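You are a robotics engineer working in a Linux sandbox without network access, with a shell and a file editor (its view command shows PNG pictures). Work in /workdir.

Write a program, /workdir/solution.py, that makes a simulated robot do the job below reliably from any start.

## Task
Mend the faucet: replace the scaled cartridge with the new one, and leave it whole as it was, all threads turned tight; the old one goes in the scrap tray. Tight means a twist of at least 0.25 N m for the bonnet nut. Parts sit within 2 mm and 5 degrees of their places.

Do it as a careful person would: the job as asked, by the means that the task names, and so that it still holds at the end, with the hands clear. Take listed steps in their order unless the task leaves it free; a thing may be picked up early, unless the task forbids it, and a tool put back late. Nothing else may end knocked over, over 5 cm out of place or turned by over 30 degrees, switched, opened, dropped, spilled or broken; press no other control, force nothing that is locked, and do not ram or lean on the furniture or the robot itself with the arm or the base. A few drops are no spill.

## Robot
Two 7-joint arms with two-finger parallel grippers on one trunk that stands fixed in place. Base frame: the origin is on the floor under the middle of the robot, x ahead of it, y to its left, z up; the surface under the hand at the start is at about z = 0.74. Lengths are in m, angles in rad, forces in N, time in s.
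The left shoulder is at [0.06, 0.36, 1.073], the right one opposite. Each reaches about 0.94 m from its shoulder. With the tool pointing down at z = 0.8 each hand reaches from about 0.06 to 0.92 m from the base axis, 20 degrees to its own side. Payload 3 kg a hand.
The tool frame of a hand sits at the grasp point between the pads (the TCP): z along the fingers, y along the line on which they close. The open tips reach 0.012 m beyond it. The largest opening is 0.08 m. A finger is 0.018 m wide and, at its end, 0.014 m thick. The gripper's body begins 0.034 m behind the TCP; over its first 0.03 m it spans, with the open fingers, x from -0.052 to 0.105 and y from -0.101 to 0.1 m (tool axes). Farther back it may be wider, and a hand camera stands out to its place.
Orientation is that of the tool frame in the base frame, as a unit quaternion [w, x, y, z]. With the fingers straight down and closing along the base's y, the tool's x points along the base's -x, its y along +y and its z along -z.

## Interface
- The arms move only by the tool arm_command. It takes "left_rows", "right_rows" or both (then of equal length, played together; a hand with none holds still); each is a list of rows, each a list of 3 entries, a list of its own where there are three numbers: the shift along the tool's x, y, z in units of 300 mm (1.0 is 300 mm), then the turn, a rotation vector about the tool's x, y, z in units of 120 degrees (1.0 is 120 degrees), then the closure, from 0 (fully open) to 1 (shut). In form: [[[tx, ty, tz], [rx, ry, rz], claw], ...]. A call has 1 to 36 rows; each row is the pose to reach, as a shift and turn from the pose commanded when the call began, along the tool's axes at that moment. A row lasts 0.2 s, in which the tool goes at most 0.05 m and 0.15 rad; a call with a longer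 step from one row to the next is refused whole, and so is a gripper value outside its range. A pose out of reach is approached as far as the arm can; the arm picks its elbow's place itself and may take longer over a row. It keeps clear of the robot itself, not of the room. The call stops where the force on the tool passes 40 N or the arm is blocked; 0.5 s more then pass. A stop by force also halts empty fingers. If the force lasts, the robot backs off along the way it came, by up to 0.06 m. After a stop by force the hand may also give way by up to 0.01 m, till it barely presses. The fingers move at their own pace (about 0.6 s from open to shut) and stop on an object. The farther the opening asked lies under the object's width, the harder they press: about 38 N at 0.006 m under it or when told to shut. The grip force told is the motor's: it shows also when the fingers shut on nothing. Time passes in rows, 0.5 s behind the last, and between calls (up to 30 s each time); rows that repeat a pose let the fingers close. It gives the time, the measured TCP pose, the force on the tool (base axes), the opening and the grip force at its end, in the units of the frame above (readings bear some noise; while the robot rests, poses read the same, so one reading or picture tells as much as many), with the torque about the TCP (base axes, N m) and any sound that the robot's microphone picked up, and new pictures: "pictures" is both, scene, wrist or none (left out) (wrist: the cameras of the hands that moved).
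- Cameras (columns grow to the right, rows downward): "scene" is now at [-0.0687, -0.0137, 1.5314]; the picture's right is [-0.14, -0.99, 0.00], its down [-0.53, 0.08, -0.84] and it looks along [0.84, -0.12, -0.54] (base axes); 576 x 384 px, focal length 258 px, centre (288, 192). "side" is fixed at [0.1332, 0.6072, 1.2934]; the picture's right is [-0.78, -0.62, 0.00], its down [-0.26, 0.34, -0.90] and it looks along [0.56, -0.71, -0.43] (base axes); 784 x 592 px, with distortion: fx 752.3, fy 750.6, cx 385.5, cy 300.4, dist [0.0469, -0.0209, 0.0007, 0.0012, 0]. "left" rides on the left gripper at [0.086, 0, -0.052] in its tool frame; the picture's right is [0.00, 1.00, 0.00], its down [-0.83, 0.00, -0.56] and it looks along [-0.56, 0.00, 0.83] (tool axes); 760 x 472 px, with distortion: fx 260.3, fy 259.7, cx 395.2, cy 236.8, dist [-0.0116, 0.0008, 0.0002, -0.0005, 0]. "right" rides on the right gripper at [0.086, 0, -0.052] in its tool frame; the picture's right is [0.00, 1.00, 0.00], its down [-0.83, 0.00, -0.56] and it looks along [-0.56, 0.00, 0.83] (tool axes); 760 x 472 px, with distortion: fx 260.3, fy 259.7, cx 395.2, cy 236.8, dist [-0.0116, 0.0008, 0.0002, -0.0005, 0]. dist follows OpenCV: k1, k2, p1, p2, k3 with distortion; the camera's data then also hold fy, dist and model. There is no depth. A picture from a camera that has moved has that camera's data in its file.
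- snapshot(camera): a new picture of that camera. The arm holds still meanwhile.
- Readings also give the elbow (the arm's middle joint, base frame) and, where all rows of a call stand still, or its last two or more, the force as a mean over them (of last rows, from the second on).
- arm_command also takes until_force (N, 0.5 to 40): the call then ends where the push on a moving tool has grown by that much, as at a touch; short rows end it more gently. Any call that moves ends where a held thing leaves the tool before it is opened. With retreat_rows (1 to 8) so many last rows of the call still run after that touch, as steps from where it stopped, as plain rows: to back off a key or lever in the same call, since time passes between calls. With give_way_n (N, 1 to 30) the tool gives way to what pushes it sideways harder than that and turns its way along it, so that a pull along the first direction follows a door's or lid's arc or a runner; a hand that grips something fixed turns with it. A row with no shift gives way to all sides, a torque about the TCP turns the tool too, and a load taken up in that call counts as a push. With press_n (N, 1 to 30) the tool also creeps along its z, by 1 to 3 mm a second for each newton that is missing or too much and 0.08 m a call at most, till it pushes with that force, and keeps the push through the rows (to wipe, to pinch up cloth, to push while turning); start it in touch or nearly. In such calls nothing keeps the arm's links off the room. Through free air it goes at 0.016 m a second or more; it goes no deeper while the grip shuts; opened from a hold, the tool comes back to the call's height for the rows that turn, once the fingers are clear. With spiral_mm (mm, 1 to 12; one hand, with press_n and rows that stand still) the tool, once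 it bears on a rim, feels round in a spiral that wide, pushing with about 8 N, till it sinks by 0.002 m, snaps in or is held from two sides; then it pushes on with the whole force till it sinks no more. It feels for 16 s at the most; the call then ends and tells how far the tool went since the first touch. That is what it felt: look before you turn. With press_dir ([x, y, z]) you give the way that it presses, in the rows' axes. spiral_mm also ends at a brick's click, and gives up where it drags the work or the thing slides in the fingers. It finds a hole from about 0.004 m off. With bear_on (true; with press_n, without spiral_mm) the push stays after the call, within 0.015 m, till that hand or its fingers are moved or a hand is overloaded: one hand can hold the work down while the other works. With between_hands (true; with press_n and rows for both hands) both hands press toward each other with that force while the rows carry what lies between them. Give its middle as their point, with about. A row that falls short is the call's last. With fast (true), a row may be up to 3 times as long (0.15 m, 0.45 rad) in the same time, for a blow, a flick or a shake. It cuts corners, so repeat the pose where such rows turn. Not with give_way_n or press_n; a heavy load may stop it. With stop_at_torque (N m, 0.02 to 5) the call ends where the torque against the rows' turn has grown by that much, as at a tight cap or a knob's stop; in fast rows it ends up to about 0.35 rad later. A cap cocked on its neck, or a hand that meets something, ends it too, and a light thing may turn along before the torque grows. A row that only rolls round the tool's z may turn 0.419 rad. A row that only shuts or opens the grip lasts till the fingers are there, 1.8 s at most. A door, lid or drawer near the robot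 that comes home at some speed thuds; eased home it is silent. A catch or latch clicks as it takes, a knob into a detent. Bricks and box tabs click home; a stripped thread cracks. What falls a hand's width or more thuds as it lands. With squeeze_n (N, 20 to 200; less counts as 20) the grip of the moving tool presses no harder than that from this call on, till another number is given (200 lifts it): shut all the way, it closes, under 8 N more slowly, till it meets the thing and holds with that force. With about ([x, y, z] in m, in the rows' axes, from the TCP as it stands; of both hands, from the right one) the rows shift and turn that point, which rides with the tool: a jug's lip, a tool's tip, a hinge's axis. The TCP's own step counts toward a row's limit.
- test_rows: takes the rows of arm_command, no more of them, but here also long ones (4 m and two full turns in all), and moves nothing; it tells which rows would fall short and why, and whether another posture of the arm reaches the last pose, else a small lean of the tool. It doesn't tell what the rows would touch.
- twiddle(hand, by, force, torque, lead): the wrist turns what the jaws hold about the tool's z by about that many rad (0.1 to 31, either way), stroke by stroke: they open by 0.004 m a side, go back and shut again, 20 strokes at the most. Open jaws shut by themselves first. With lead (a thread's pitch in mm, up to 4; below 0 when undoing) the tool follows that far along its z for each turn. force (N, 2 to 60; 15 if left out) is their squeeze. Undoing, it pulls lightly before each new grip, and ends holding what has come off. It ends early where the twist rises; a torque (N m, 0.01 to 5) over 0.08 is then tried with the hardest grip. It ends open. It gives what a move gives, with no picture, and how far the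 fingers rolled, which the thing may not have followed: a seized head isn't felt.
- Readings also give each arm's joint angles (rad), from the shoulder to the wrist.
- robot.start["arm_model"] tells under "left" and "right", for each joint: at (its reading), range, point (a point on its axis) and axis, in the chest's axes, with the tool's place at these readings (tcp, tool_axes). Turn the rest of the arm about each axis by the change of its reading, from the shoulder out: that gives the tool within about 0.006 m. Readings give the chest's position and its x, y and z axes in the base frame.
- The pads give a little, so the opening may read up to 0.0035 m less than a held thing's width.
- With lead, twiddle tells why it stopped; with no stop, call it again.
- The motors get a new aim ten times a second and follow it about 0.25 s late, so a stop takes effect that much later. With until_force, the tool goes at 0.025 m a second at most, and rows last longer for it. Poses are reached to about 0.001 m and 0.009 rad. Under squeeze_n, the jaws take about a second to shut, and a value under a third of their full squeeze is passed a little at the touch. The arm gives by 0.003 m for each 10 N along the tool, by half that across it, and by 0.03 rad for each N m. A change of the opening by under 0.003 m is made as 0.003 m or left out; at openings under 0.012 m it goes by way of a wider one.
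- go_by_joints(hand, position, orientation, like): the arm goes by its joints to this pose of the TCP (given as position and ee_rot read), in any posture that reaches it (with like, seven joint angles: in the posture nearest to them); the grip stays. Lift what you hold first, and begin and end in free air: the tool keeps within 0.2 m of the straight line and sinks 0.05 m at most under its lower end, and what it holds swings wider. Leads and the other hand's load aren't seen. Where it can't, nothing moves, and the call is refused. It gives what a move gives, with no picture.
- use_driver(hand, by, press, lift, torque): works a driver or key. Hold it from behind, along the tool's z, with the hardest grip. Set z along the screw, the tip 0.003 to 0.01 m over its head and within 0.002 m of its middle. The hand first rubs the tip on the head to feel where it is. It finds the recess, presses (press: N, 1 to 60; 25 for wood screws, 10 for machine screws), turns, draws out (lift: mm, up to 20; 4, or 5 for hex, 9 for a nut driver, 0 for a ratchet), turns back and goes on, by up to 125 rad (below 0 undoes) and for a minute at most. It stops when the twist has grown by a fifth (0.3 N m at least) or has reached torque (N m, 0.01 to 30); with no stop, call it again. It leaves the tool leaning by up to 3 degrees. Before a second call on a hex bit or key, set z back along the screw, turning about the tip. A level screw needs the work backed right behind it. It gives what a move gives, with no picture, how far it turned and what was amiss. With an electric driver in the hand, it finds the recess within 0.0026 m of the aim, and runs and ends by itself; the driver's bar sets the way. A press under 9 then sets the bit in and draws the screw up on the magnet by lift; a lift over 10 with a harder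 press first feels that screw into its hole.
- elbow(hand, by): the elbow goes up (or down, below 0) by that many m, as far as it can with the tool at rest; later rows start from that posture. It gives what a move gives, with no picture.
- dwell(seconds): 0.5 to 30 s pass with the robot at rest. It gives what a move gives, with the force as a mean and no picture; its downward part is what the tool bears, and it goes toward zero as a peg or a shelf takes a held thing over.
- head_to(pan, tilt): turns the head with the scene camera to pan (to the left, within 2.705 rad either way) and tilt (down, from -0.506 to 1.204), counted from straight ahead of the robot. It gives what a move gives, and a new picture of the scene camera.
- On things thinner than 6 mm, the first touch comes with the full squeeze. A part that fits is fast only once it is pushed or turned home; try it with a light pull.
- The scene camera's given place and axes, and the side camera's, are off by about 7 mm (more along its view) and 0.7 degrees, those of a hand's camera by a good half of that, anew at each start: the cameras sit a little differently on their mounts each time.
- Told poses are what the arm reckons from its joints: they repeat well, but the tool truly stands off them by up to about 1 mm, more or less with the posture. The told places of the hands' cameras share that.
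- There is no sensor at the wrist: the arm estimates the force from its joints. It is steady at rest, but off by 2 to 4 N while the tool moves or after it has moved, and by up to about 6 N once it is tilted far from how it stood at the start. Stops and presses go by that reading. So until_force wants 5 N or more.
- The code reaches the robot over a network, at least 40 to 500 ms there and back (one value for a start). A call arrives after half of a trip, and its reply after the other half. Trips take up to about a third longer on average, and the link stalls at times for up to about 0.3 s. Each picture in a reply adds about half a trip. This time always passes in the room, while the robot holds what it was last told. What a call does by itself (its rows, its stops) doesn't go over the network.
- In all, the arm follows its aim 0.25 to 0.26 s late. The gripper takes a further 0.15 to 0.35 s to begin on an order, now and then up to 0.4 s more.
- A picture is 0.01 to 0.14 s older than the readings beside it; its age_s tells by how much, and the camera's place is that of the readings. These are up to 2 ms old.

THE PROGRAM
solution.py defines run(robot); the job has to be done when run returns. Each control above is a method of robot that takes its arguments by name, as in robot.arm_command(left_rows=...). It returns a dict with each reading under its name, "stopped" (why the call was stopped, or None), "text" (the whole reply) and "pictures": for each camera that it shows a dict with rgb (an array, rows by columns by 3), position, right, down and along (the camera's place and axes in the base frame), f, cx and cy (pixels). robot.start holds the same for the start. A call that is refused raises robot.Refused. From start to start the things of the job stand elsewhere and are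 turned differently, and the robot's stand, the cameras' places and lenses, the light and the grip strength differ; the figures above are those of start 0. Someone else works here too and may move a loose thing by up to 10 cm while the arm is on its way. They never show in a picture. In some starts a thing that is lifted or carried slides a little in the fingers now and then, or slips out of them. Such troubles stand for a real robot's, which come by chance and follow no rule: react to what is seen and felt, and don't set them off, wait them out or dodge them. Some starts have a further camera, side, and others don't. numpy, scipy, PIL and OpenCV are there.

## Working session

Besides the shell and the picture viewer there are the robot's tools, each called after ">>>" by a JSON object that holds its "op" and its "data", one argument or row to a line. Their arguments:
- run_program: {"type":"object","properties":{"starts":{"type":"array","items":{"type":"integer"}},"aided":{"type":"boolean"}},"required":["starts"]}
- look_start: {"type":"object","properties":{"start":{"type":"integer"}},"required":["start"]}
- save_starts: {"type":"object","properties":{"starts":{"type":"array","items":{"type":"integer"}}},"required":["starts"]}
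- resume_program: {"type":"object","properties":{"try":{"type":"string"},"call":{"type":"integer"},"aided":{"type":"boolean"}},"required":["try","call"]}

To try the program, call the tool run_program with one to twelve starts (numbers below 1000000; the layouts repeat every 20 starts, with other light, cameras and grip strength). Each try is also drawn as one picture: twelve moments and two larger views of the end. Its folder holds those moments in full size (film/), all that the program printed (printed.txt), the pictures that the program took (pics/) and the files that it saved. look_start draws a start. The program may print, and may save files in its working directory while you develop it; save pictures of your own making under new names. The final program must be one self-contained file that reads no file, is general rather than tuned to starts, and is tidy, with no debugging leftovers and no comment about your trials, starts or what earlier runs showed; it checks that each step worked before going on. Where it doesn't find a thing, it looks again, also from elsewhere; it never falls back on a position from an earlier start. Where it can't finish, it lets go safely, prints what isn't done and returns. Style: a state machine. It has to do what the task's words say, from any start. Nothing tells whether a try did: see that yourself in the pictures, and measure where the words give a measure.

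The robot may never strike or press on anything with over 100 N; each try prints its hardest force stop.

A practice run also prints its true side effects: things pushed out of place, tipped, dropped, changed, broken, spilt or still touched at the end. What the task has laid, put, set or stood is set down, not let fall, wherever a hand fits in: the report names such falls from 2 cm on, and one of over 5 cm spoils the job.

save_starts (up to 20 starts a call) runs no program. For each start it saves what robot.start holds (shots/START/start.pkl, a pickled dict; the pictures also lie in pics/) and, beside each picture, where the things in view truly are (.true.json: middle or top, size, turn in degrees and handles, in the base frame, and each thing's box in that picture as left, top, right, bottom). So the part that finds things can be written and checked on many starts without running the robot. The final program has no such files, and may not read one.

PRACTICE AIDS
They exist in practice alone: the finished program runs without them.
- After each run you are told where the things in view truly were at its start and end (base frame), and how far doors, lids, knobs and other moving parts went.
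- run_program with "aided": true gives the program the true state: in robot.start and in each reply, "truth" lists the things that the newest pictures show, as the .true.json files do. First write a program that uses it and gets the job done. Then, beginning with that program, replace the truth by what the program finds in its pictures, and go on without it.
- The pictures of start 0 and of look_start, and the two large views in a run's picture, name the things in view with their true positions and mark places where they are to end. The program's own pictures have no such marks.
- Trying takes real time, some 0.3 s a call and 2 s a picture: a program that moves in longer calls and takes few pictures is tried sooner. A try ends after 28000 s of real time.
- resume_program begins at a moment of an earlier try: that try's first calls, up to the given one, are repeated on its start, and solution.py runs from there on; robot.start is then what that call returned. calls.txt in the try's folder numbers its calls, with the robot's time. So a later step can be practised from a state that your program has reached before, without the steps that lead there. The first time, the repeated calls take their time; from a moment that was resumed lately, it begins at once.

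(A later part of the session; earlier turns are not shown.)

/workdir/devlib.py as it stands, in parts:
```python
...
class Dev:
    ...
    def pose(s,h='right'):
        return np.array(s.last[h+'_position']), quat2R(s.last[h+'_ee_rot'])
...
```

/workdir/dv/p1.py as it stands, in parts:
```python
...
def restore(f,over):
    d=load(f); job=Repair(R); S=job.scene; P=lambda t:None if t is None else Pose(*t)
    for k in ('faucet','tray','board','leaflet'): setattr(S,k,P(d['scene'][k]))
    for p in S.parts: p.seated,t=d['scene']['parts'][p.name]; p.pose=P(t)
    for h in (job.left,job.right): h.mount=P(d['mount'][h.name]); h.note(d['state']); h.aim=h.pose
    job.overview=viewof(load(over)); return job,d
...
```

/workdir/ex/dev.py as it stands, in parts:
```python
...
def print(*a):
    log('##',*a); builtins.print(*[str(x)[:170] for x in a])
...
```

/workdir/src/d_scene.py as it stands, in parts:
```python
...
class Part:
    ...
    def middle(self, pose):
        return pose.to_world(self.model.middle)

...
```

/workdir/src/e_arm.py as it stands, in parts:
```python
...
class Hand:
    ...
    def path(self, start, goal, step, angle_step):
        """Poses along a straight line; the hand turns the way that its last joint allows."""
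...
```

```bash
cd /workdir && cat src/c_vision.py; cat dv/p1.py; cat dv/spy.py ex/dev.py chk.sh
```

```text
# ---------------------------------------------------------------------------------------------
# Pictures
# ---------------------------------------------------------------------------------------------

def told_pose(picture):
    u, _, v = np.linalg.svd(np.array([picture["right"], picture["down"], picture["along"]]).T)
    return Pose(picture["position"], u @ v)


class Camera:
    """The lens of a picture, at a pose."""

    def __init__(self, picture, pose):
        self.pose = pose
        self.focal = np.array([picture["f"], picture.get("fy", picture["f"])])
        self.centre = np.array([picture["cx"], picture["cy"]])
        self.dist = np.array(picture.get("dist", np.zeros(5)), float)

    def project(self, points):
        local = self.pose.to_local(points)
        depth = np.maximum(local[..., 2], 0.01)
        x, y = local[..., 0] / depth, local[..., 1] / depth
        k1, k2, p1, p2, k3 = self.dist
        r = np.minimum(x * x + y * y, 4.0)
        gain = 1 + r * (k1 + r * (k2 + r * k3))
        return np.stack([x * gain + 2 * p1 * x * y + p2 * (r + 2 * x * x),
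                         y * gain + 2 * p2 * x * y + p1 * (r + 2 * y * y)], -1) * self.focal + self.centre

    def on_plane(self, pixels, z):
        """Where the rays through the pixels meet the level z; None unless they all do."""
        flat = ((pixels - self.centre) / self.focal).reshape(-1, 1, 2)
        rays = np.c_[cv2.undistortPoints(flat, np.eye(3), self.dist)[:, 0], np.ones(len(flat))] @ self.pose.R.T
        return self.pose.p + rays * (z - self.pose.p[2]) / rays[:, 2:] if rays[:, 2].max() < -0.05 else None


# What each colour is, in terms of red over green, blue over green and brightness.
COLOURS = {
    "table": lambda r, b, light: (r < 1.03) & (b < 0.98) & (light > 25),
    "wood": lambda r, b, light: (r > 1.0) & (b > 0.5) & (b < r - 0.22) & (light > np.median(light)),
    "red": lambda r, b, light: (r > 1.55) & (b > 0.72),
    "blue": lambda r, b, light: (b > 1.22) & (b > 1.3 * r),
    "brown": lambda r, b, light: (r > 1.17) & (b > 0.36) & (b < 0.85),
    "brass": lambda r, b, light: (r > 1.0) & (b < 0.48),
    "white": lambda r, b, light: (abs(r - 1.03) < 0.15) & (b > 0.8) & (b < 1.2) & (light > 0.8 * np.median(light)),
    "chrome": lambda r, b, light: (r > 0.7) & (r < 1.35) & (b > 0.52) & (b < 1.2),
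    "shine": lambda r, b, light: (abs(r - 1.08) < 0.15) & (b > 0.8) & (b < 1.15) & (light > 1.3 * np.median(light)),
}


class View:
    """One picture, with its camera and the known things (model, pose) that may block the sight."""

    def __init__(self, picture, camera_pose, blockers=()):
        self.camera, self.blockers = Camera(picture, camera_pose), list(blockers)
        self.rgb = cv2.GaussianBlur(np.asarray(picture["rgb"], np.float32), (0, 0), 0.7)
        red, green, blue = np.moveaxis(self.rgb, -1, 0)
        self.tone = np.dstack([(red + green + blue) / 3 + 20, 1.5 * (red - green), 1.2 * (blue - green)])
        self.limit = np.array(self.rgb.shape[1::-1]) - 3
        self.cache = {}

    def among(self, things):
        """The same view with further blockers."""
        other = copy.copy(self)
        other.blockers = self.blockers + list(things)
        return other

    def mask(self, colour):
        if colour not in self.cache:
            red, green, blue = np.moveaxis(self.rgb + 8, -1, 0)
            self.cache[colour] = np.uint8(COLOURS[colour](red / green, blue / green, green))
        return self.cache[colour]

    def blobs(self, colour, z, least, most, gap=3):
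        """Patches of a colour whose area, taken to lie at the level z, is within bounds: (middle, rim)."""
        mask = cv2.morphologyEx(self.mask(colour), cv2.MORPH_OPEN, np.ones((2, 2), np.uint8))
        mask = cv2.morphologyEx(mask, cv2.MORPH_CLOSE, np.ones((gap, gap), np.uint8))
        found = []
        for contour in cv2.findContours(mask, cv2.RETR_LIST, cv2.CHAIN_APPROX_NONE)[0]:
            rim = self.camera.on_plane(contour[:, 0], z) if cv2.contourArea(contour, True) < -6 else None
            if rim is not None and least < cv2.contourArea(np.float32(rim[:, :2])) < most:
                found.append((rim.mean(0), rim))
        return found

    def share_of(self, colour, points):
        """Which share of the points that show has a colour; None if hardly any shows."""
        pixels = np.round(self.camera.project(points[self.shows(points)])).astype(int)
        return float(self.mask(colour)[pixels[:, 1], pixels[:, 0]].mean()) if len(pixels) > 4 else None

    def colour_match(self, model, pose):
        """How well (0 to 1) the model's solids show their colours."""
        eye, shares = pose.to_local(self.camera.pose.p), []
        for solid, skin in zip(model.solids, model.skins):
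            if solid.colour:
                skin = skin[~model.hides(skin, eye)]
                inward = skin + 0.15 * (skin.mean(0) - skin) if len(skin) else skin
                shares.append((self.share_of(solid.colour, pose.to_world(inward)), len(skin)))
        shares = [(share, count) for share, count in shares if share is not None]
        return float(np.average([s for s, _ in shares], weights=[c for _, c in shares])) if shares else 0.0

    def shows(self, points):
        """Which points lie in the picture and are not hidden by a blocker."""
        pixels = self.camera.project(points)
        seen = ((pixels > 2) & (pixels < self.limit)).all(-1)
        seen &= self.camera.pose.to_local(points)[:, 2] > 0.02
        for model, pose in self.blockers:
            seen &= ~model.hides(pose.to_local(points), pose.to_local(self.camera.pose.p))
        return seen

    def outline(self, model, pose):
        """The model's visible edge points, their pixels and the edges' normals in the picture."""
        points, tangents = model.outline(pose.to_local(self.camera.pose.p))
        points, tangents = pose.to_world(points), tangents @ pose.R.T
        seen = self.shows(points)
        points, tangents = points[seen], tangents[seen]
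        pixels = self.camera.project(points)
        along = unit(self.camera.project(points + 0.2 * MM * tangents) - pixels)
        return points, pixels, along[:, ::-1] * [1, -1]

    def edges_across(self, pixels, normals, reach):
        """Offsets along each normal, and the strength (0 to 1) of an edge at each of them."""
        offsets = np.arange(-reach - 1.5, reach + 1.6, 0.5)
        across = pixels[:, None] + offsets[:, None] * normals[:, None]
        along = (normals[:, ::-1] * [1, -1])[:, None]
        lines = [sample(self.tone, across + k * along) for k in (-2, -1, 0, 1, 2)]
        tone = np.mean(lines, axis=0)
        slope = np.linalg.norm(tone[:, 4:] - tone[:, :-4], axis=-1)
        skew = np.linalg.norm(lines[3] - lines[1], axis=-1)[:, 3:-3]
        peak = slope[:, 1:-1]
        strength = peak ** 2 / (peak ** 2 + 2 * skew ** 2 + (0.08 * tone[:, 3:-3, 0]) ** 2)
        return offsets[3:-3], strength * ((peak >= slope[:, 2:]) & (peak >= slope[:, :-2]))

    def support(self, model, pose):
        """For each visible point of the model's outline, how well (0 to 1) it lies on an edge."""
        _, pixels, normals = self.outline(model, pose)
        if len(pixels) < 25:
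            return np.zeros(1)
        offsets, strength = self.edges_across(pixels, normals, 2)
        return (strength * np.exp(-offsets ** 2 / 2)).max(1)

    def match(self, model, pose):
        return float(self.support(model, pose).mean())

    def sweep(self, model, pose, shifts):
        """A rough match of the model's outline for each of many small shifts."""
        if "grain" not in self.cache:
            dx, dy = (cv2.Sobel(self.tone, cv2.CV_32F, *order, scale=1 / 8) for order in ((1, 0), (0, 1)))
            xx, yy, xy = (cv2.GaussianBlur(m.sum(2), (0, 0), 0.8) for m in (dx * dx, dy * dy, dx * dy))
            grain = np.dstack([xx - yy, 2 * xy]) / (xx + yy + (0.025 * self.tone[..., 0]) ** 2)[..., None]
            self.cache["grain"] = cv2.GaussianBlur(grain, (0, 0), 0.8)
        points, _, normals = self.outline(model, pose)
        if len(points) < 25:
            return np.zeros(len(shifts))
        some = np.linspace(0, len(points) - 1, min(120, len(points))).astype(int)
        nx, ny = normals[some].T
        grain = sample(self.cache["grain"], self.camera.project(points[some] + shifts[:, None]))
        return (grain[..., 0] * (nx * nx - ny * ny) + grain[..., 1] * 2 * nx * ny).mean(1)


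def lattice(spans, steps):
    """Shifts on a grid about zero; spans and steps in mm, one for each axis."""
    ticks = [np.arange(-(span // step), span // step + 1) * step for span, step in zip(spans, steps)]
    return np.stack(np.meshgrid(*ticks), -1).reshape(-1, 3) * MM


def sample(image, pixels):
    return cv2.remap(image, pixels.astype(np.float32), None, cv2.INTER_LINEAR, borderMode=cv2.BORDER_REPLICATE)


def fit(model, guess, views, shift, twist, axes=np.eye(3), reach=8):
    """Pull a model's outline onto the edges of the views.

    shift (mm) and twist (degrees) tell, along and about the given axes, how far off the guess may be;
    reach is how many pixels away edges are looked for.
    """
    spread = np.r_[np.multiply(shift, MM), np.radians(twist)]
    pose, total = guess, np.zeros(6)
    for span in (reach, reach, max(3, reach // 2), 3):
        centre, levers, strengths = pose.to_world(model.middle), [], []
        for view in views:
            points, pixels, normals = view.outline(model, pose)
            if len(points):
                gain = np.stack([((view.camera.project(points + 0.1 * MM * axis) - pixels) * normals).sum(1)
                                 for axis in np.eye(3)], -1) / (0.1 * MM)
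                levers.append(np.c_[gain @ axes, np.cross(points - centre, gain) @ axes] * spread)
                offsets, strength = view.edges_across(pixels, normals, span)
                strengths.append(strength)
        if not levers:
            break
        lever, strength, step = np.vstack(levers), np.vstack(strengths), np.zeros(6)
        for width in np.geomspace(span / 2, max(0.7, span / 6), 8):
            belief = strength * np.exp(-0.5 * ((offsets - (lever @ step)[:, None]) / width) ** 2)
            belief /= 4 * (belief.sum(1, keepdims=True) + 0.3)
            step = np.linalg.solve(lever.T @ (belief.sum(1)[:, None] * lever) + np.eye(6),
                                   lever.T @ (belief @ offsets) - total)
        total += step
        step *= spread
        pose = pose.turned(axes @ step[3:], centre).shifted(axes @ step[:3])
    return pose


def seek(model, guesses, view, shifts, keep=3, **freedom):
    """Try each guess at each shift, fit the likeliest few and give the best: (match, pose)."""
    rough = []
    for guess in guesses:
        scores = view.sweep(model, guess, shifts)
        rough.append((scores.max(), guess.shifted(shifts[scores.argmax()])))
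    rough.sort(key=lambda entry: -entry[0])
    poses = [fit(model, pose, [view], reach=5, **freedom) for _, pose in rough[:keep]]
    return max(((view.match(model, pose), pose) for pose in poses), key=lambda entry: entry[0])


def calibrate(picture, told):
    """The true place of a hand's camera in the tool frame, from the open fingertips: (match, pose)."""
    ray = unit(-told.p)
    axes = np.c_[Y, np.cross(ray, Y), ray]
    match, pose = seek(FINGERTIPS, [Pose()], View(picture, told), lattice((10, 12, 26), (0.8, 0.8, 2)) @ axes.T,
                       shift=(2, 2, 3), twist=(0.3, 0.3, 0.3), axes=axes)
    return match, pose.inverse() @ told
# offline planner check from a saved state
import sys; sys.path.insert(0,'/workdir')
from dv.lib import *
for f in sorted(glob.glob('/workdir/src/[e-g]_*.py')): exec(compile(open(f).read(),f,'exec'))
class R: start=pickle.load(open('/workdir/shots/0/start.pkl','rb')); Refused=KeyError
def restore(f,over):
    d=load(f); job=Repair(R); S=job.scene; P=lambda t:None if t is None else Pose(*t)
    for k in ('faucet','tray','board','leaflet'): setattr(S,k,P(d['scene'][k]))
    for p in S.parts: p.seated,t=d['scene']['parts'][p.name]; p.pose=P(t)
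    for h in (job.left,job.right): h.mount=P(d['mount'][h.name]); h.note(d['state']); h.aim=h.pose
    job.overview=viewof(load(over)); return job,d
def viewof(d):
    h=d['hand']; T=told_pose(d['pic'])@Pose(*d['told'][h]).inverse()
    return View(d['pic'],T@Pose(*d['mount'][h]),[(gripper(round(d['state'][h+'_width']/MM)),T)])
H=lambda p:f'{p.p*1000} yaw {math.degrees(hand_yaw(p)):.0f} tilt {math.degrees(hand_tilt(p)):.0f}'
def simulate(job,part,place,hands=None):
    S=job.scene
    for _ in range(4):
        t=time.time(); r=job.plan(job.right,part,place)
        if r: print('  final',H(r[0]),np.array(job.right.posture(r[0])),f'{time.time()-t:.1f}s'); return True
        for mk in (lambda:job.onto_table(0),lambda:job.ready_to_stand(part)):
            pl=mk(); got=None
            for h in (job.right,job.left):
                r=job.plan(h,part,pl)
                if r: got=h; break
            if got: break
        if not got: print('  FAIL',f'{time.time()-t:.1f}s'); return False
        g=part.squared(r[0].inverse()@part.pose); part.pose=None; e=job.destination(got,part,g,pl,r[1]); part.pose=e@g
        print('  ',got.name,H(r[0]),np.array(got.posture(r[0])),'->',H(e),np.array(got.posture(e)),f'{time.time()-t:.1f}s')
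if __name__=='__main__':
    for run,k in (('027_start3',43),('027_start18',40)):
        job,d=restore(glob.glob(f'runs/{run}/{k:03d}_*')[0],glob.glob(f'runs/{run}/005_*')[0]); print(run); simulate(job,job.scene.new,job.onto_faucet)


import builtins, pickle, time as _time
np.set_printoptions(precision=4, suppress=True, linewidth=200)
_LOG = open('log.txt', 'w')
def log(*a):
    builtins.print(*a, file=_LOG, flush=True)
class Spy:
    """dev only: logs calls and keeps pictures with the truth"""
    def __init__(s, robot):
        s._r = robot; s.start = robot.start; s.Refused = robot.Refused; s.n = 0; s.grip = 0; s.calls = 0; s.last = dict(robot.start); s.tag = ''; s.truth = {}; s.extra = lambda: {}
        s.note(robot.start)
    def note(s, r):
        T = r.get('truth') or []
        s.now = {t['name']: t for t in T if 'centre' in t}; s.truth.update(s.now)
    def __getattr__(s, name):
        def f(**k):
            if s.calls > 1100 or _time.process_time() > 400: raise RuntimeError('DEV GUARD')
            r = getattr(s._r, name)(**k); s.calls += 1
            if name == 'snapshot':
                s.n += 1; s.note(r); pic = r['pictures'][k['camera']]
                pickle.dump(dict(pic={a: b for a, b in pic.items() if a != 'rgb'}, jpg=cv2.imencode('.png', pic['rgb'][:, :, ::-1])[1], state={a: b for a, b in s.last.items() if a not in ('pictures', 'text', 'truth', 'arm_model')}, truth=s.now, hand=k['camera'], **s.extra()), open(f'{s.n:03d}_{s.tag}.pkl', 'wb'))
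                log(f'   c{s.calls} pic {s.n} {k["camera"]}', sorted(r) if s.n == 1 else '')
            elif 'right_position' in r:
                s.last = r; s.grip = max(s.grip, r['right_finger_force']); h = 'left' if 'left_rows' in k or k.get('hand') == 'left' else 'right'
                o = {a: b for a, b in k.items() if not a.endswith('_rows') and a != 'press_dir'}
                log(f'   c{s.calls} t{r["t"]:.0f} {h[0]} n{len(k.get(h + "_rows", []))} {o or ""} p{r[h + "_position"]} j567 {r[h + "_joint angles"][4:]} w {r[h + "_width"]} F{r[h + "_wrist_force"]} Tz {r[h + "_wrist_torque"][2]}', r.get('heard') or '', (r['stopped'] or '')[:75])
            return r
        return f
def _truepose(t):
    c=np.array(t['centre']); a=math.radians(t['yaw']); n=t['name']; c[2]=t['foot_top_z'][0]
    if 'handle' in n: a+=math.pi; c-=0.026*heading(a)
    if 'old faucet' in n: a+=math.pi; c-=0.0495*heading(a)
    if 'cartridge' in n: a-=math.pi/2; c-=0.0013*heading(a)
    return upright(c,a)
_TN={'handle':'faucet handle'}
_f=lambda v,k=1000:'['+' '.join(f'{x*k:.1f}' for x in v)+']'
def _err(spy,name,pose,model=None):
    t=spy.now.get(_TN.get(name,name))
    if t is None or pose is None: return ''
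    if t['tilt']>8 and model: return f'ERR mid {_f(pose.to_world(model.middle)-t["centre"])} tilt {math.degrees(pose.tilt):.0f} true {t["tilt"]}'
    P=_truepose(t); return f'ERR {_f(pose.p-P.p)} yaw {math.degrees(wrap(pose.yaw-P.yaw)):.1f} tilt {math.degrees(pose.tilt):.1f} true {t["tilt"]}'
def _hook(cls,name,after=None,before=None):
    f=getattr(cls,name)
    def g(*a,**k):
        if before: before(*a,**k)
        t0=_time.process_time(); r=f(*a,**k)
        if after: after(r,_time.process_time()-t0,*a,**k)
        return r
    setattr(cls,name,g)
def print(*a):
    log('##',*a); builtins.print(*[str(x)[:170] for x in a])
def dev_run(robot,setup=None):
    spy=Spy(robot); job=Repair(spy); S=job.scene
    P=lambda p:None if p is None else f'{_f(p.p)} yaw {math.degrees(p.yaw):.0f} tilt {math.degrees(p.tilt):.0f}'
    H=lambda p:None if p is None else f'{_f(p.p)} yaw {math.degrees(hand_yaw(p)):.0f} tilt {math.degrees(hand_tilt(p)):.0f}'
    pk=lambda p:None if p is None else (p.p,p.R)
    spy.extra=lambda:dict(mount={h.name:pk(h.mount) for h in (job.left,job.right)},told={h.name:pk(mean_pose(h.told_mounts)) if h.told_mounts else None for h in (job.left,job.right)},held={h.name:h.held and (h.held.name,pk(h.grasp)) for h in (job.left,job.right)},scene=dict({k:pk(getattr(S,k)) for k in ('faucet','tray','board','leaflet')},parts={p.name:(p.seated,pk(p.pose)) for p in S.parts}))
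    for st,f in list(job.actions.items()):
        def g(st=st,f=f):
            log('==',st.name,'t',spy.last['t']); spy.tag=st.name.lower(); return f()
        job.actions[st]=g
    last={}
    _hook(View,'match',lambda r,t,*a:last.update(m=max(r,last.get('m',0))))
    clear=lambda *a,**k:last.clear()
    _hook(Scene,'track_faucet',lambda r,t,s,v:log('  faucet',r,f'm {last.get("m",0):.2f}',P(s.faucet),_err(spy,'old faucet',s.faucet)),clear)
    _hook(Scene,'find_faucet',lambda r,t,s,v:log('  FIND faucet',r,P(s.faucet),_err(spy,'old faucet',s.faucet),f'{t:.1f}s'))
    _hook(Scene,'survey',lambda r,t,s,v:log('  survey tray',P(s.tray),'board',P(s.board),'leaflet',P(s.leaflet)))
    _hook(Scene,'shows_tray',lambda r,t,s,v:log('  shows_tray',r))
    _hook(Scene,'refine',lambda r,t,s,part,*a:log('  refine',part.name,f'r {r[0]:.2f}',P(r[1]),_err(spy,part.name,r[1],part.model)))
    _hook(Scene,'track_held',lambda r,t,s,part,v,tool,g:log('  held',part.name,f'm {last.get("m",0):.2f}',r and f'{_f(r.p)} lean {math.degrees(lean_of(r)):.1f} shift {_f(r.p-g.p)} rot {math.degrees(np.linalg.norm(turn_vector(r.R@g.R.T))):.0f}',r and _err(spy,part.name,tool@r,part.model)),clear)
    _hook(Scene,'candidates',lambda r,t,s,part,*a:log('  candidates',part.name,[P(p) for p in r[:4]],f'{t:.1f}s'))
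    _hook(Mechanic,'plan',lambda r,t,s,h,part,pl:log('  plan',h.name,part.name,r and (H(r[0]),round(r[1],3)),f'{t:.1f}s'))
    _hook(Mechanic,'examine',lambda r,t,s,part,g:log('  examine',part.name,r,P(part.pose),f'{t:.1f}s'))
    _hook(Mechanic,'calibrate',lambda r,t,s,h:log('  mount',h.name,_f(h.mount.p),len(h.told_mounts)))
    _hook(Mechanic,'gap',lambda r,t,s,h:log(f'  gap {r*1000:.1f}'))
    _hook(Hand,'unwind',before=lambda h:abs(h.joints[4])>h.posture(h.pose).roll+0.7 and log('## unwind',h.joints))
    _hook(Mechanic,'wrench',lambda r,t,s,h,n:log(f'  wrench {r:.2f} grip',spy.grip))
    if setup: setup(job,spy)
    try: job.run()
    except Exception:
        import traceback; log(traceback.format_exc()); builtins.print(traceback.format_exc()[-700:])
    builtins.print(f'[t {spy.last["t"]:.0f} calls {spy.calls} pics {spy.n} cpu {_time.process_time():.0f}]')
def run(robot): dev_run(robot)
#!/bin/bash
# chk.sh NNN : short digest of the logs of a run
for d in /workdir/runs/$1_start*; do echo "--- $(basename $d)"; grep -E "^##|wrench|Traceback|Error|thud|crack" $d/log.txt | cut -c1-170; 
awk '/^==/{printf "%s@%d ", substr($2,1,9), $4}' $d/log.txt; echo; grep -E "  gap" $d/log.txt | awk '{printf "%s ", $2}'; echo; done
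```

```bash
cd /workdir && ls runs/030_start3/ | tail -20; ls runs/030_start18/ | tail -12; cat > dv/p2.py <<'EOF'
import sys; sys.path.insert(0,'/workdir')
from dv.p1 import *
for run,k,pn in (('030_start3',53,'new'),('030_start18',43,'old')):
    job,d=restore(glob.glob(f'runs/{run}/{k:03d}_*')[0],glob.glob(f'runs/{run}/005_*')[0]); S=job.scene; part=getattr(S,pn)
    print(run, 'faucet',S.faucet.p, 'leaflet',S.leaflet.p, S.leaflet.yaw)
    print(part.pose and (part.middle(part.pose), part.pose.R[:,2]))
    print([ (t['name'],t['centre'],t.get('yaw'),t.get('tilt'),t.get('size')) for t in d['truth'].values()])
EOF
OMP_NUM_THREADS=1 python dv/p2.py; grep -E "plan|examine|^==|^##" runs/030_start3/log.txt | cut -c1-170 | tail -50
```

```text
041_unscrew_nut.pkl
042_unscrew_nut.pkl
043_scrap_old.pkl
044_scrap_old.pkl
045_scrap_old.pkl
046_scrap_old.pkl
047_scrap_old.pkl
048_scrap_old.pkl
049_scrap_old.pkl
050_seat_new.pkl
051_seat_new.pkl
052_seat_new.pkl
053_seat_new.pkl
calls.txt
film
film.png
log.txt
pics
printed.txt
solution.py
039_scrap_old.pkl
040_scrap_old.pkl
041_scrap_old.pkl
042_scrap_old.pkl
043_scrap_old.pkl
calls.txt
film
film.png
log.txt
pics
printed.txt
solution.py
030_start3 faucet [ 0.63 -0.05  0.74] leaflet [ 0.83 -0.25  0.74] 0.004606319197423504
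(array([ 0.76, -0.05,  0.77]), array([-0.27,  0.96, -0.05]))
[('new cartridge', [0.775, -0.053, 0.759], -165.0, 90, [0.035, 0.038, 0.066]), ('trim dome', [0.463, 0.052, 0.759], -61.0, 0, [0.056, 0.056, 0.039]), ('faucet handle', [0.505, -0.041, 0.756], -150.0, 0, [0.095, 0.042, 0.032]), ('scaled cartridge', [0.677, 0.288, 0.777], -90.0, 0, [0.035, 0.038, 0.066]), ('old faucet', [0.632, 0.0, 0.797], -90.0, 0, [0.269, 0.12, 0.114]), ('faucet leaflet', [0.922, -0.25, 0.873], -90.0, 0, [0.42, 0.193, 0.265]), ('faucet parts board', [0.663, -0.304, 0.746], -80.0, 0, [0.21, 0.26, 0.012]), ('scrap tray', [0.677, 0.289, 0.755], -76.0, 0, [0.12, 0.16, 0.03]), ('rail with tacked veneer', [1.18, -0.2, 0.902], -90.0, 0, [0.26, 0.06, 0.045])]
030_start18 faucet [ 0.68 -0.1   0.74] leaflet [ 0.87 -0.28  0.74] 0.020351999665669016
(array([0.79, 0.04, 0.76]), array([ 0.61,  0.79, -0.02]))
[('new cartridge', [0.854, -0.384, 0.768], 89.0, 66, [0.035, 0.038, 0.066]), ('bonnet nut', [0.462, -0.077, 0.753], -114.0, 0, [0.049, 0.049, 0.027]), ('trim dome', [0.431, -0.14, 0.759], -91.0, 0, [0.056, 0.056, 0.039]), ('faucet handle', [0.555, -0.089, 0.756], -150.0, 0, [0.095, 0.042, 0.032]), ('scaled cartridge', [0.788, 0.044, 0.757], 143.0, 90, [0.035, 0.038, 0.066]), ('scrap tray', [0.704, 0.237, 0.755], -105.0, 0, [0.12, 0.16, 0.03]), ('faucet parts board', [0.683, -0.375, 0.746], -79.0, 0, [0.21, 0.26, 0.012]), ('old faucet', [0.682, -0.05, 0.797], -90.0, 0, [0.269, 0.12, 0.114])]
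  plan right new cartridge ('[439.3 -293.1 759.7] yaw 90 tilt 52', np.float64(0.059)) 0.2s
  plan right new cartridge None 0.1s
  plan left new cartridge None 0.0s
## Trying to put the new cartridge in: there is no way to take the new cartridge
== RECOVER t 364.3
== SEAT_NEW t 364.3
  plan right new cartridge None 0.1s
  plan right new cartridge None 0.1s
  plan left new cartridge None 0.0s
  plan right new cartridge None 0.3s
  plan right new cartridge None 0.1s
  plan right new cartridge None 0.2s
  plan right new cartridge None 0.1s
  plan right new cartridge None 0.2s
  plan right new cartridge ('[446.3 164.9 762.2] yaw -150 tilt 34', np.float64(0.059)) 0.1s
  plan right new cartridge None 0.3s
  plan right new cartridge ('[453.8 172.4 762.8] yaw 180 tilt 34', np.float64(0.059)) 0.2s
  plan right new cartridge None 0.1s
  plan right new cartridge ('[446.3 179.9 762.2] yaw 150 tilt 34', np.float64(0.059)) 0.3s
  plan right new cartridge ('[434.5 -290.4 761.7] yaw 30 tilt 52', np.float64(0.059)) 0.2s
  plan right new cartridge None 0.2s
  plan right new cartridge ('[433.8 -287.6 762.3] yaw 0 tilt 52', np.float64(0.059)) 0.2s
  plan right new cartridge ('[439.3 -293.1 759.7] yaw 90 tilt 52', np.float64(0.059)) 0.1s
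  plan right new cartridge None 0.1s
  plan left new cartridge None 0.0s
## Trying to put the new cartridge in: there is no way to take the new cartridge
== RECOVER t 364.3
== SEAT_NEW t 364.3
  plan right new cartridge None 0.1s
  plan right new cartridge None 0.1s
  plan left new cartridge None 0.0s
  plan right new cartridge None 0.2s
  plan right new cartridge None 0.1s
  plan right new cartridge None 0.2s
  plan right new cartridge None 0.1s
  plan right new cartridge None 0.2s
  plan right new cartridge ('[446.3 164.9 762.2] yaw -150 tilt 34', np.float64(0.059)) 0.1s
  plan right new cartridge None 0.3s
  plan right new cartridge ('[453.8 172.4 762.8] yaw 180 tilt 34', np.float64(0.059)) 0.2s
  plan right new cartridge None 0.1s
  plan right new cartridge ('[446.3 179.9 762.2] yaw 150 tilt 34', np.float64(0.059)) 0.3s
  plan right new cartridge ('[434.5 -290.4 761.7] yaw 30 tilt 52', np.float64(0.059)) 0.2s
  plan right new cartridge None 0.2s
  plan right new cartridge ('[433.8 -287.6 762.3] yaw 0 tilt 52', np.float64(0.059)) 0.2s
  plan right new cartridge ('[439.3 -293.1 759.7] yaw 90 tilt 52', np.float64(0.059)) 0.1s
  plan right new cartridge None 0.1s
  plan left new cartridge None 0.0s
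## Trying to put the new cartridge in: there is no way to take the new cartridge
== GIVE_UP t 364.3
## Not done: put the new cartridge in; screw the bonnet nut tight; press the trim dome on; press the handle on; check the work.
```

```bash
cd /workdir && grep -E "plan|examine|^==|^##|refine" runs/030_start18/log.txt | cut -c1-170 | tail -40
```

```text
  plan right scaled cartridge ('[466.9 36.6 762.9] yaw -150 tilt 34', np.float64(0.059)) 0.2s
  plan right scaled cartridge ('[468.9 34.6 760.4] yaw 60 tilt 52', np.float64(0.059)) 0.2s
  plan right scaled cartridge ('[466.2 39.3 763.5] yaw 180 tilt 34', np.float64(0.059)) 0.2s
  plan right scaled cartridge None 0.1s
  plan left scaled cartridge None 0.0s
## Trying to put the scaled cartridge in the scrap tray: there is no way to take the scaled cartridge
== RECOVER t 337.5
== SCRAP_OLD t 337.5
  plan left scaled cartridge None 0.0s
  plan right scaled cartridge None 0.1s
  plan left scaled cartridge None 0.0s
  plan right scaled cartridge ('[518.7 11.9 762.9] yaw -150 tilt 34', np.float64(0.059)) 0.3s
  plan right scaled cartridge None 0.3s
  plan right scaled cartridge ('[516.7 19.3 763.5] yaw 180 tilt 34', np.float64(0.059)) 0.3s
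  plan right scaled cartridge ('[531.7 13.8 760.4] yaw 90 tilt 52', np.float64(0.059)) 0.2s
  plan right scaled cartridge None 0.3s
  plan right scaled cartridge ('[466.9 36.6 762.9] yaw -150 tilt 34', np.float64(0.059)) 0.2s
  plan right scaled cartridge ('[468.9 34.6 760.4] yaw 60 tilt 52', np.float64(0.059)) 0.2s
  plan right scaled cartridge ('[466.2 39.3 763.5] yaw 180 tilt 34', np.float64(0.059)) 0.2s
  plan right scaled cartridge None 0.1s
  plan left scaled cartridge None 0.0s
## Trying to put the scaled cartridge in the scrap tray: there is no way to take the scaled cartridge
== RECOVER t 337.5
== SCRAP_OLD t 337.5
  plan left scaled cartridge None 0.0s
  plan right scaled cartridge None 0.1s
  plan left scaled cartridge None 0.0s
  plan right scaled cartridge ('[518.7 11.9 762.9] yaw -150 tilt 34', np.float64(0.059)) 0.3s
  plan right scaled cartridge None 0.3s
  plan right scaled cartridge ('[516.7 19.3 763.5] yaw 180 tilt 34', np.float64(0.059)) 0.3s
  plan right scaled cartridge ('[531.7 13.8 760.4] yaw 90 tilt 52', np.float64(0.059)) 0.2s
  plan right scaled cartridge None 0.3s
  plan right scaled cartridge ('[466.9 36.6 762.9] yaw -150 tilt 34', np.float64(0.059)) 0.2s
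  plan right scaled cartridge ('[468.9 34.6 760.4] yaw 60 tilt 52', np.float64(0.059)) 0.2s
  plan right scaled cartridge ('[466.2 39.3 763.5] yaw 180 tilt 34', np.float64(0.059)) 0.2s
  plan right scaled cartridge None 0.1s
  plan left scaled cartridge None 0.0s
## Trying to put the scaled cartridge in the scrap tray: there is no way to take the scaled cartridge
== GIVE_UP t 337.5
## Not done: put the scaled cartridge in the scrap tray; put the new cartridge in; screw the bonnet nut tight; press the trim dome on; press the handle on; check the work
```

```bash
cd /workdir && grep -E "examine|^==|^##|refine|candidates|pic " runs/030_start3/log.txt | cut -c1-200 | sed -n '/SEAT_NEW/,$p' | head -24; echo; grep -E "examine|^==|^##|refine|candidates|pic " runs/030_start18/log.txt | cut -c1-200 | sed -n '/SCRAP_OLD/,$p' | head -30; cat dl.py; cat dv/lib.py
```

```text
== SEAT_NEW t 338.7
   c208 pic 50 right 
  refine new cartridge r 0.06 [726.7 -160.7 771.0] yaw 10 tilt 96 ERR mid [-54.5 -76.0 8.7] tilt 96 true 90
   c211 pic 51 right 
  candidates new cartridge ['[773.5 -85.0 769.6] yaw -57 tilt 93'] 0.6s
   c213 pic 52 right 
   c215 pic 53 right 
  candidates new cartridge ['[781.7 -82.8 761.6] yaw -61 tilt 91'] 0.6s
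  candidates new cartridge ['[783.7 -85.3 761.9] yaw 42 tilt 90'] 0.6s
  refine new cartridge r 0.63 [784.1 -83.3 758.5] yaw -45 tilt 92 ERR mid [1.1 1.1 -1.9] tilt 92 true 90
  refine new cartridge r 0.64 [784.1 -83.4 758.6] yaw -54 tilt 93 ERR mid [1.1 1.1 -1.8] tilt 93 true 90
  refine new cartridge r 0.64 [784.1 -83.3 758.5] yaw -52 tilt 92 ERR mid [1.1 1.1 -1.9] tilt 92 true 90
  examine new cartridge True [784.1 -83.3 758.5] yaw -45 tilt 92 2.1s
## Trying to put the new cartridge in: there is no way to take the new cartridge
== RECOVER t 364.3
== SEAT_NEW t 364.3
## Trying to put the new cartridge in: there is no way to take the new cartridge
== RECOVER t 364.3
== SEAT_NEW t 364.3
## Trying to put the new cartridge in: there is no way to take the new cartridge
== RECOVER t 364.3
== SEAT_NEW t 364.3
## Trying to put the new cartridge in: there is no way to take the new cartridge
== RECOVER t 364.3

== SCRAP_OLD t 266.7
   c149 pic 33 left 
   c151 pic 34 left 
   c155 pic 35 left 
   c160 pic 36 left 
## Trying to put the scaled cartridge in the scrap tray: the left hand lost what it held
== RECOVER t 297.1
== SCRAP_OLD t 303.9
   c168 pic 37 right 
  candidates scaled cartridge ['[756.8 12.2 765.3] yaw 55 tilt 89', '[683.6 -98.6 822.7] yaw -179 tilt 17'] 5.4s
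   c170 pic 38 right 
   c172 pic 39 right 
  candidates scaled cartridge ['[767.9 18.2 756.8] yaw -133 tilt 92'] 0.7s
  candidates scaled cartridge ['[785.4 42.0 755.6] yaw -118 tilt 65'] 0.7s
  refine scaled cartridge r 0.69 [767.4 18.1 757.2] yaw 144 tilt 91 ERR mid [-0.8 -0.1 -0.4] tilt 91 true 90
  refine scaled cartridge r 0.69 [767.4 18.1 757.2] yaw 144 tilt 91 ERR mid [-0.8 -0.1 -0.4] tilt 91 true 90
  refine scaled cartridge r 0.39 [784.9 41.3 756.7] yaw -117 tilt 67 ERR mid [-19.0 -28.1 12.4] tilt 67 true 90
  examine scaled cartridge True [767.4 18.1 757.2] yaw 144 tilt 91 2.4s
   c175 pic 40 left 
## Trying to put the scaled cartridge in the scrap tray: there is no way to take the scaled cartridge
== RECOVER t 333.2
== SCRAP_OLD t 333.2
   c177 pic 41 left 
## Trying to put the scaled cartridge in the scrap tray: there is no way to take the scaled cartridge
== RECOVER t 337.5
== SCRAP_OLD t 337.5
   c178 pic 42 left 
## Trying to put the scaled cartridge in the scrap tray: there is no way to take the scaled cartridge
== RECOVER t 337.5
== SCRAP_OLD t 337.5
import pickle,cv2,numpy as np,glob
def load(f):
    d=pickle.load(open(f,'rb'))
    if 'jpg' in d: d['pic']['rgb']=cv2.imdecode(d['jpg'],1)[:,:,::-1].copy()
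    if isinstance(d.get('truth'),list): d['truth']={t['name']:t for t in d['truth'] if 'centre' in t}
    d['file']=f
    return d
def sheet(ims,out,cols=2,sc=1.0,names=None):
    L=[]
    for i,im in enumerate(ims):
        im=np.ascontiguousarray(im[:,:,::-1])
        if sc!=1: im=cv2.resize(im,None,fx=sc,fy=sc,interpolation=cv2.INTER_CUBIC if sc>1 else cv2.INTER_AREA)
        if names: cv2.putText(im,names[i],(3,14),0,0.45,(0,255,255),1)
        L.append(im)
    h=max(i.shape[0] for i in L); w=max(i.shape[1] for i in L)
    L=[cv2.copyMakeBorder(i,0,h-i.shape[0],0,w-i.shape[1],0) for i in L]
    while len(L)%cols: L.append(np.zeros_like(L[0]))
    cv2.imwrite(out,np.vstack([np.hstack(L[i:i+cols]) for i in range(0,len(L),cols)]))
import sys; sys.path.insert(0,'/workdir')
from dl import *
import os,time,json
for f in sorted(glob.glob('/workdir/src/[a-d]_*.py')): exec(compile(open(f).read(),f,'exec'))
np.set_printoptions(precision=2,suppress=True,linewidth=170)
def q2R(q): return Rotation.from_quat([q[1],q[2],q[3],q[0]]).as_matrix()
TN={'faucet handle':'handle','trim dome':'dome','bonnet nut':'nut','new cartridge':'new','scaled cartridge':'old'}
def true_pose(t):
    c=np.array(t['centre']); a=math.radians(t['yaw']); n=t['name']; c[2]=t['foot_top_z'][0]
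    if 'handle' in n: a+=math.pi; c-=0.0265*heading(a)
    if 'old faucet' in n: a+=math.pi; c-=0.0495*heading(a)
    if 'cartridge' in n: a-=math.pi/2; c-=0.0013*heading(a)
    return upright(c,a)
def draw(v,items,sc=4,pad=12,flip=True,box=None):
    rgb=v.rgb; U=[v.outline(m,pose)[1] for m,pose in items]
    A=np.vstack(U+[np.zeros((0,2))]) 
    if len(A)<3: box=(0,0,760,472)
    else: x0,y0=np.maximum(A.min(0)-pad,0).astype(int); x1,y1=np.minimum(A.max(0)+pad,[rgb.shape[1],rgb.shape[0]]).astype(int)
    if box: x0,y0,x1,y1=box
    if sc>20: sc=sc/max(x1-x0,y1-y0)
    im=cv2.resize((255*(rgb[y0:y1,x0:x1]/255)**0.7).astype(np.uint8),None,fx=sc,fy=sc,interpolation=cv2.INTER_CUBIC)
    for u,c in zip(U,[(255,0,255),(0,255,255),(255,0,0),(0,255,0),(255,255,0)]*4):
        for p in (u-[x0,y0]+.5)*sc-.5: cv2.circle(im,(int(round(p[0])),int(round(p[1]))),1 if sc>1.5 else 0,c,-1)
    return im[::-1,::-1] if flip else im
def tool_of(s,h): return Pose(s[h+'_position'],q2R(s[h+'_ee_rot']))
def startview(n,h='right'):
    s=pickle.load(open(f'shots/{n}/start.pkl','rb')); pic=s['pictures'][h]; T=tool_of(s,h)
    m,M=calibrate(pic,T.inverse()@told_pose(pic)); truth={}
    for f in glob.glob(f'shots/{n}/pics/*.true.json'):
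        truth.update({t['name']:t for t in json.load(open(f))['things'] if 'centre' in t})
    return View(pic,T@M,[(gripper(80),T)]),truth,m
```

```bash
cd /workdir && ls -d runs/02[4-9]* runs/03* | tr '\n' ' '; echo; for d in runs/02[4-9]_* runs/03*; do [ -f $d/log.txt ] && grep -nE "lost what|not seen in the fingers" $d/log.txt | sed "s|^|$(basename $d) |" | cut -c1-150; done; for d in runs/02[4-9]_* runs/03*; do [ -f $d/log.txt ] && grep -E "left the tool" $d/log.txt | sed "s|^|$(basename $d) |" | cut -c1-250; done
```

```text
runs/024_start4 runs/025_start3 runs/026_start0 runs/026_start15 runs/026_start16 runs/026_start18 runs/026_start3 runs/026_start7 runs/027_start0 runs/027_start16 runs/027_start18 runs/027_start3 runs/028_start18 runs/029_start0 runs/030_start18 runs/030_start21 runs/030_start22 runs/030_start25 runs/030_start26 runs/030_start27 runs/030_start28 runs/030_start3 
027_start0 175:## Trying to unscrew the bonnet nut: the right hand lost what it held
027_start16 77:## Trying to pull the trim dome off: the right hand lost what it held
027_start16 228:## Trying to put the scaled cartridge in the scrap tray: the left hand lost what it held
027_start18 87:## Trying to pull the trim dome off: the right hand lost what it held
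030_start18 181:## Trying to unscrew the bonnet nut: the right hand lost what it held
030_start18 228:## Trying to put the scaled cartridge in the scrap tray: the left hand lost what it held
027_start0    c131 t216 r n12  p[0.4026, -0.1797, 0.9188] j7 -0.157 w 0.038 F[-0.3, 1.2, 1.6] Tz 0.05 thud stopped in row 12 (right hand): the held thing left the tool; the commanded
027_start16    c48 t79 r n13 {'until_force': 12} p[0.6327, 0.0509, 0.9086] j7 0.185 w 0.0126 F[-0.6, -1.3, -2.3] Tz 0.05  stopped in row 8 (right hand): the held thing left the tool; the commanded 
027_start16    c167 t290 l n15 {'until_force': 12} p[0.6326, 0.0504, 0.9381] j7 0.607 w 0.0 F[0.5, 1.2, -1.6] Tz 0.13  stopped in row 9 (left hand): the held thing left the tool; the commanded p
027_start18    c54 t100 r n8  p[0.4314, -0.1406, 0.9195] j7 -0.037 w 0.0 F[1.7, -0.8, 2.2] Tz 0.09 thud stopped in row 8 (right hand): the held thing left the tool; the commanded 
030_start18    c134 t250 r n27 {'until_force': 12} p[0.4921, -0.0001, 0.9195] j567 [-0.122, 0.726, 0.246] w 0.0062 F[2.1, -0.3, 2.5] Tz 0.12 thud stopped in row 1 (right hand): the held thing left the tool; the commanded 
030_start18    c161 t297 l n10  p[0.6989, 0.0977, 0.9386] j567 [-0.089, 0.974, 0.442] w 0.0 F[0.5, -2.2, 0.9] Tz 0.14 thud stopped in row 6 (left hand): the held thing left the tool; the commanded p
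```

```bash
cd /workdir && grep -B6 -A12 "left the tool" runs/030_start18/log.txt | cut -c1-220 | head -60; grep -h "left the tool" runs/030_start18/calls.txt | head -3; sed -n 130,136p runs/030_start18/calls.txt | cut -c1-200
```

```text
   c129 t240 r n12 {'press_n': 5} p[0.6827, -0.1007, 0.8842] j567 [-0.34, 0.871, -1.412] w 0.0481 F[1.6, -1.1, 0.4] Tz 0.01  
   c130 t244 r n13  p[0.6826, -0.1, 0.896] j567 [-0.332, 0.89, -1.417] w 0.0481 F[1.5, -0.4, 0.8] Tz -0.14  
   c131 t246 r n7 {'until_force': 12} p[0.6833, -0.1011, 0.9295] j567 [-0.305, 0.949, -1.435] w 0.0481 F[0.2, -0.1, -0.2] Tz -0.01  
   c132 pic 29 right 
  held bonnet nut m 0.77 [1.0 -0.0 24.5] lean -0.3 shift [0.7 -0.0 0.2] rot 0 ERR [0.1 -1.9 -0.0] yaw -66.2 tilt 0.6 true 0
   c133 t250 r n12  p[0.492, -0.0001, 0.9208] j567 [-0.119, 0.73, 0.243] w 0.0481 F[2.5, -0.2, 2.2] Tz 0.1  
   c134 t250 r n27 {'until_force': 12} p[0.4921, -0.0001, 0.9195] j567 [-0.122, 0.726, 0.246] w 0.0062 F[2.1, -0.3, 2.5] Tz 0.12 thud stopped in row 1 (right hand): the held thing left the tool; the commanded 
## Trying to unscrew the bonnet nut: the right hand lost what it held
== RECOVER t 250.4
   c135 t252 r n4  p[0.492, -0.0001, 0.9195] j567 [-0.122, 0.726, 0.246] w 0.0 F[2.0, -0.4, 2.4] Tz 0.13  
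   c136 t254 r n2  p[0.492, -0.0001, 0.9195] j567 [-0.122, 0.726, 0.246] w 0.0239 F[1.9, -0.4, 2.5] Tz 0.11  
   c137 t255 r n4  p[0.4922, -0.0007, 0.9696] j567 [-0.072, 0.838, 0.213] w 0.0239 F[0.1, -1.4, 1.7] Tz 0.01  
   c138 t257 r n2  p[0.4921, -0.0006, 0.9695] j567 [-0.073, 0.838, 0.213] w 0.08 F[0.1, -1.5, 2.0] Tz 0.02  
== UNSCREW_NUT t 257.0
   c139 t259 r n6  p[0.4997, -0.1498, 1.0695] j567 [0.054, 1.037, 0.405] w 0.08 F[0.9, -0.6, 1.1] Tz 0.13  
   c140 pic 30 right 
  faucet True m 0.66 [682.5 -100.8 739.4] yaw 91 tilt 0 ERR [0.5 -1.3 -0.6] yaw 0.8 tilt 0.0 true 0
  survey tray [706.2 234.1 739.4] yaw 74 tilt 0 board [683.7 -376.3 739.3] yaw 101 tilt 0 leaflet [869.4 -296.9 739.4] yaw 1 tilt 0
  candidates bonnet nut ['[465.9 -74.7 734.9] yaw -1 tilt 9'] 0.3s
--
   c156 t286 l n1 {'until_force': 12} p[0.6816, -0.099, 0.8845] j567 [-0.159, 1.108, 0.709] w 0.0329 F[0.3, -0.9, 1.3] Tz 0.14  
   c157 t288 l n2  p[0.6823, -0.0993, 0.8862] j567 [-0.154, 1.124, 0.703] w 0.0083 F[0.6, -1.1, 3.4] Tz 0.21  
   c158 t291 l n13  p[0.682, -0.0991, 0.8965] j567 [-0.152, 1.143, 0.703] w 0.0083 F[-0.1, -2.0, -0.2] Tz -0.02  
   c159 t295 l n14 {'until_force': 12} p[0.6818, -0.0994, 0.9662] j567 [-0.14, 1.274, 0.696] w 0.0083 F[-0.9, -0.8, 0.1] Tz 0.13  
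   c160 pic 36 left 
  held scaled cartridge m 0.69 [-0.8 0.0 61.4] lean 0.8 shift [-0.5 0.0 0.1] rot 0 ERR [1.0 -0.3 -0.1] yaw 0.3 tilt 0.4 true 0
   c161 t297 l n10  p[0.6989, 0.0977, 0.9386] j567 [-0.089, 0.974, 0.442] w 0.0 F[0.5, -2.2, 0.9] Tz 0.14 thud stopped in row 6 (left hand): the held thing left the tool; the commanded p
## Trying to put the scaled cartridge in the scrap tray: the left hand lost what it held
== RECOVER t 297.1
   c162 t299 l n4  p[0.6992, 0.0978, 0.9385] j567 [-0.091, 0.977, 0.443] w 0.0 F[0.0, -2.3, 0.8] Tz 0.02  
   c163 t300 l n2  p[0.6992, 0.0978, 0.9385] j567 [-0.091, 0.977, 0.443] w 0.0239 F[0.0, -2.4, 0.7] Tz 0.02  
   c164 t302 l n4  p[0.6989, 0.0975, 0.9882] j567 [-0.08, 1.075, 0.438] w 0.0239 F[-1.2, -1.5, 0.2] Tz 0.09  
   c165 t304 l n2  p[0.699, 0.0975, 0.9883] j567 [-0.08, 1.075, 0.438] w 0.08 F[-1.2, -1.6, 0.4] Tz 0.1  
== SCRAP_OLD t 303.9
   c166 t307 l n12  p[0.4602, 0.4205, 1.0796] j567 [-0.04, 1.08, -0.119] w 0.08 F[0.8, -2.1, -0.3] Tz 0.0  
   c167 t310 r n8  p[0.4995, -0.1505, 1.071] j567 [0.122, 1.049, 0.353] w 0.08 F[-0.2, -1.7, 1.5] Tz 0.06  
   c168 pic 37 right 
  faucet True m 0.69 [681.7 -100.7 739.9] yaw 91 tilt 0 ERR [-0.3 -1.2 -0.1] yaw 0.7 tilt 0.0 true 0
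  survey tray [705.7 233.8 739.9] yaw 74 tilt 0 board [683.2 -376.3 739.8] yaw 101 tilt 0 leaflet [869.2 -297.1 739.9] yaw 1 tilt 0
130 243.8 s arm_command
131 245.9 s arm_command
132 246.2 s snapshot
133 249.8 s arm_command
134 250.4 s arm_command
135 252.0 s arm_command
136 253.5 s arm_command
```

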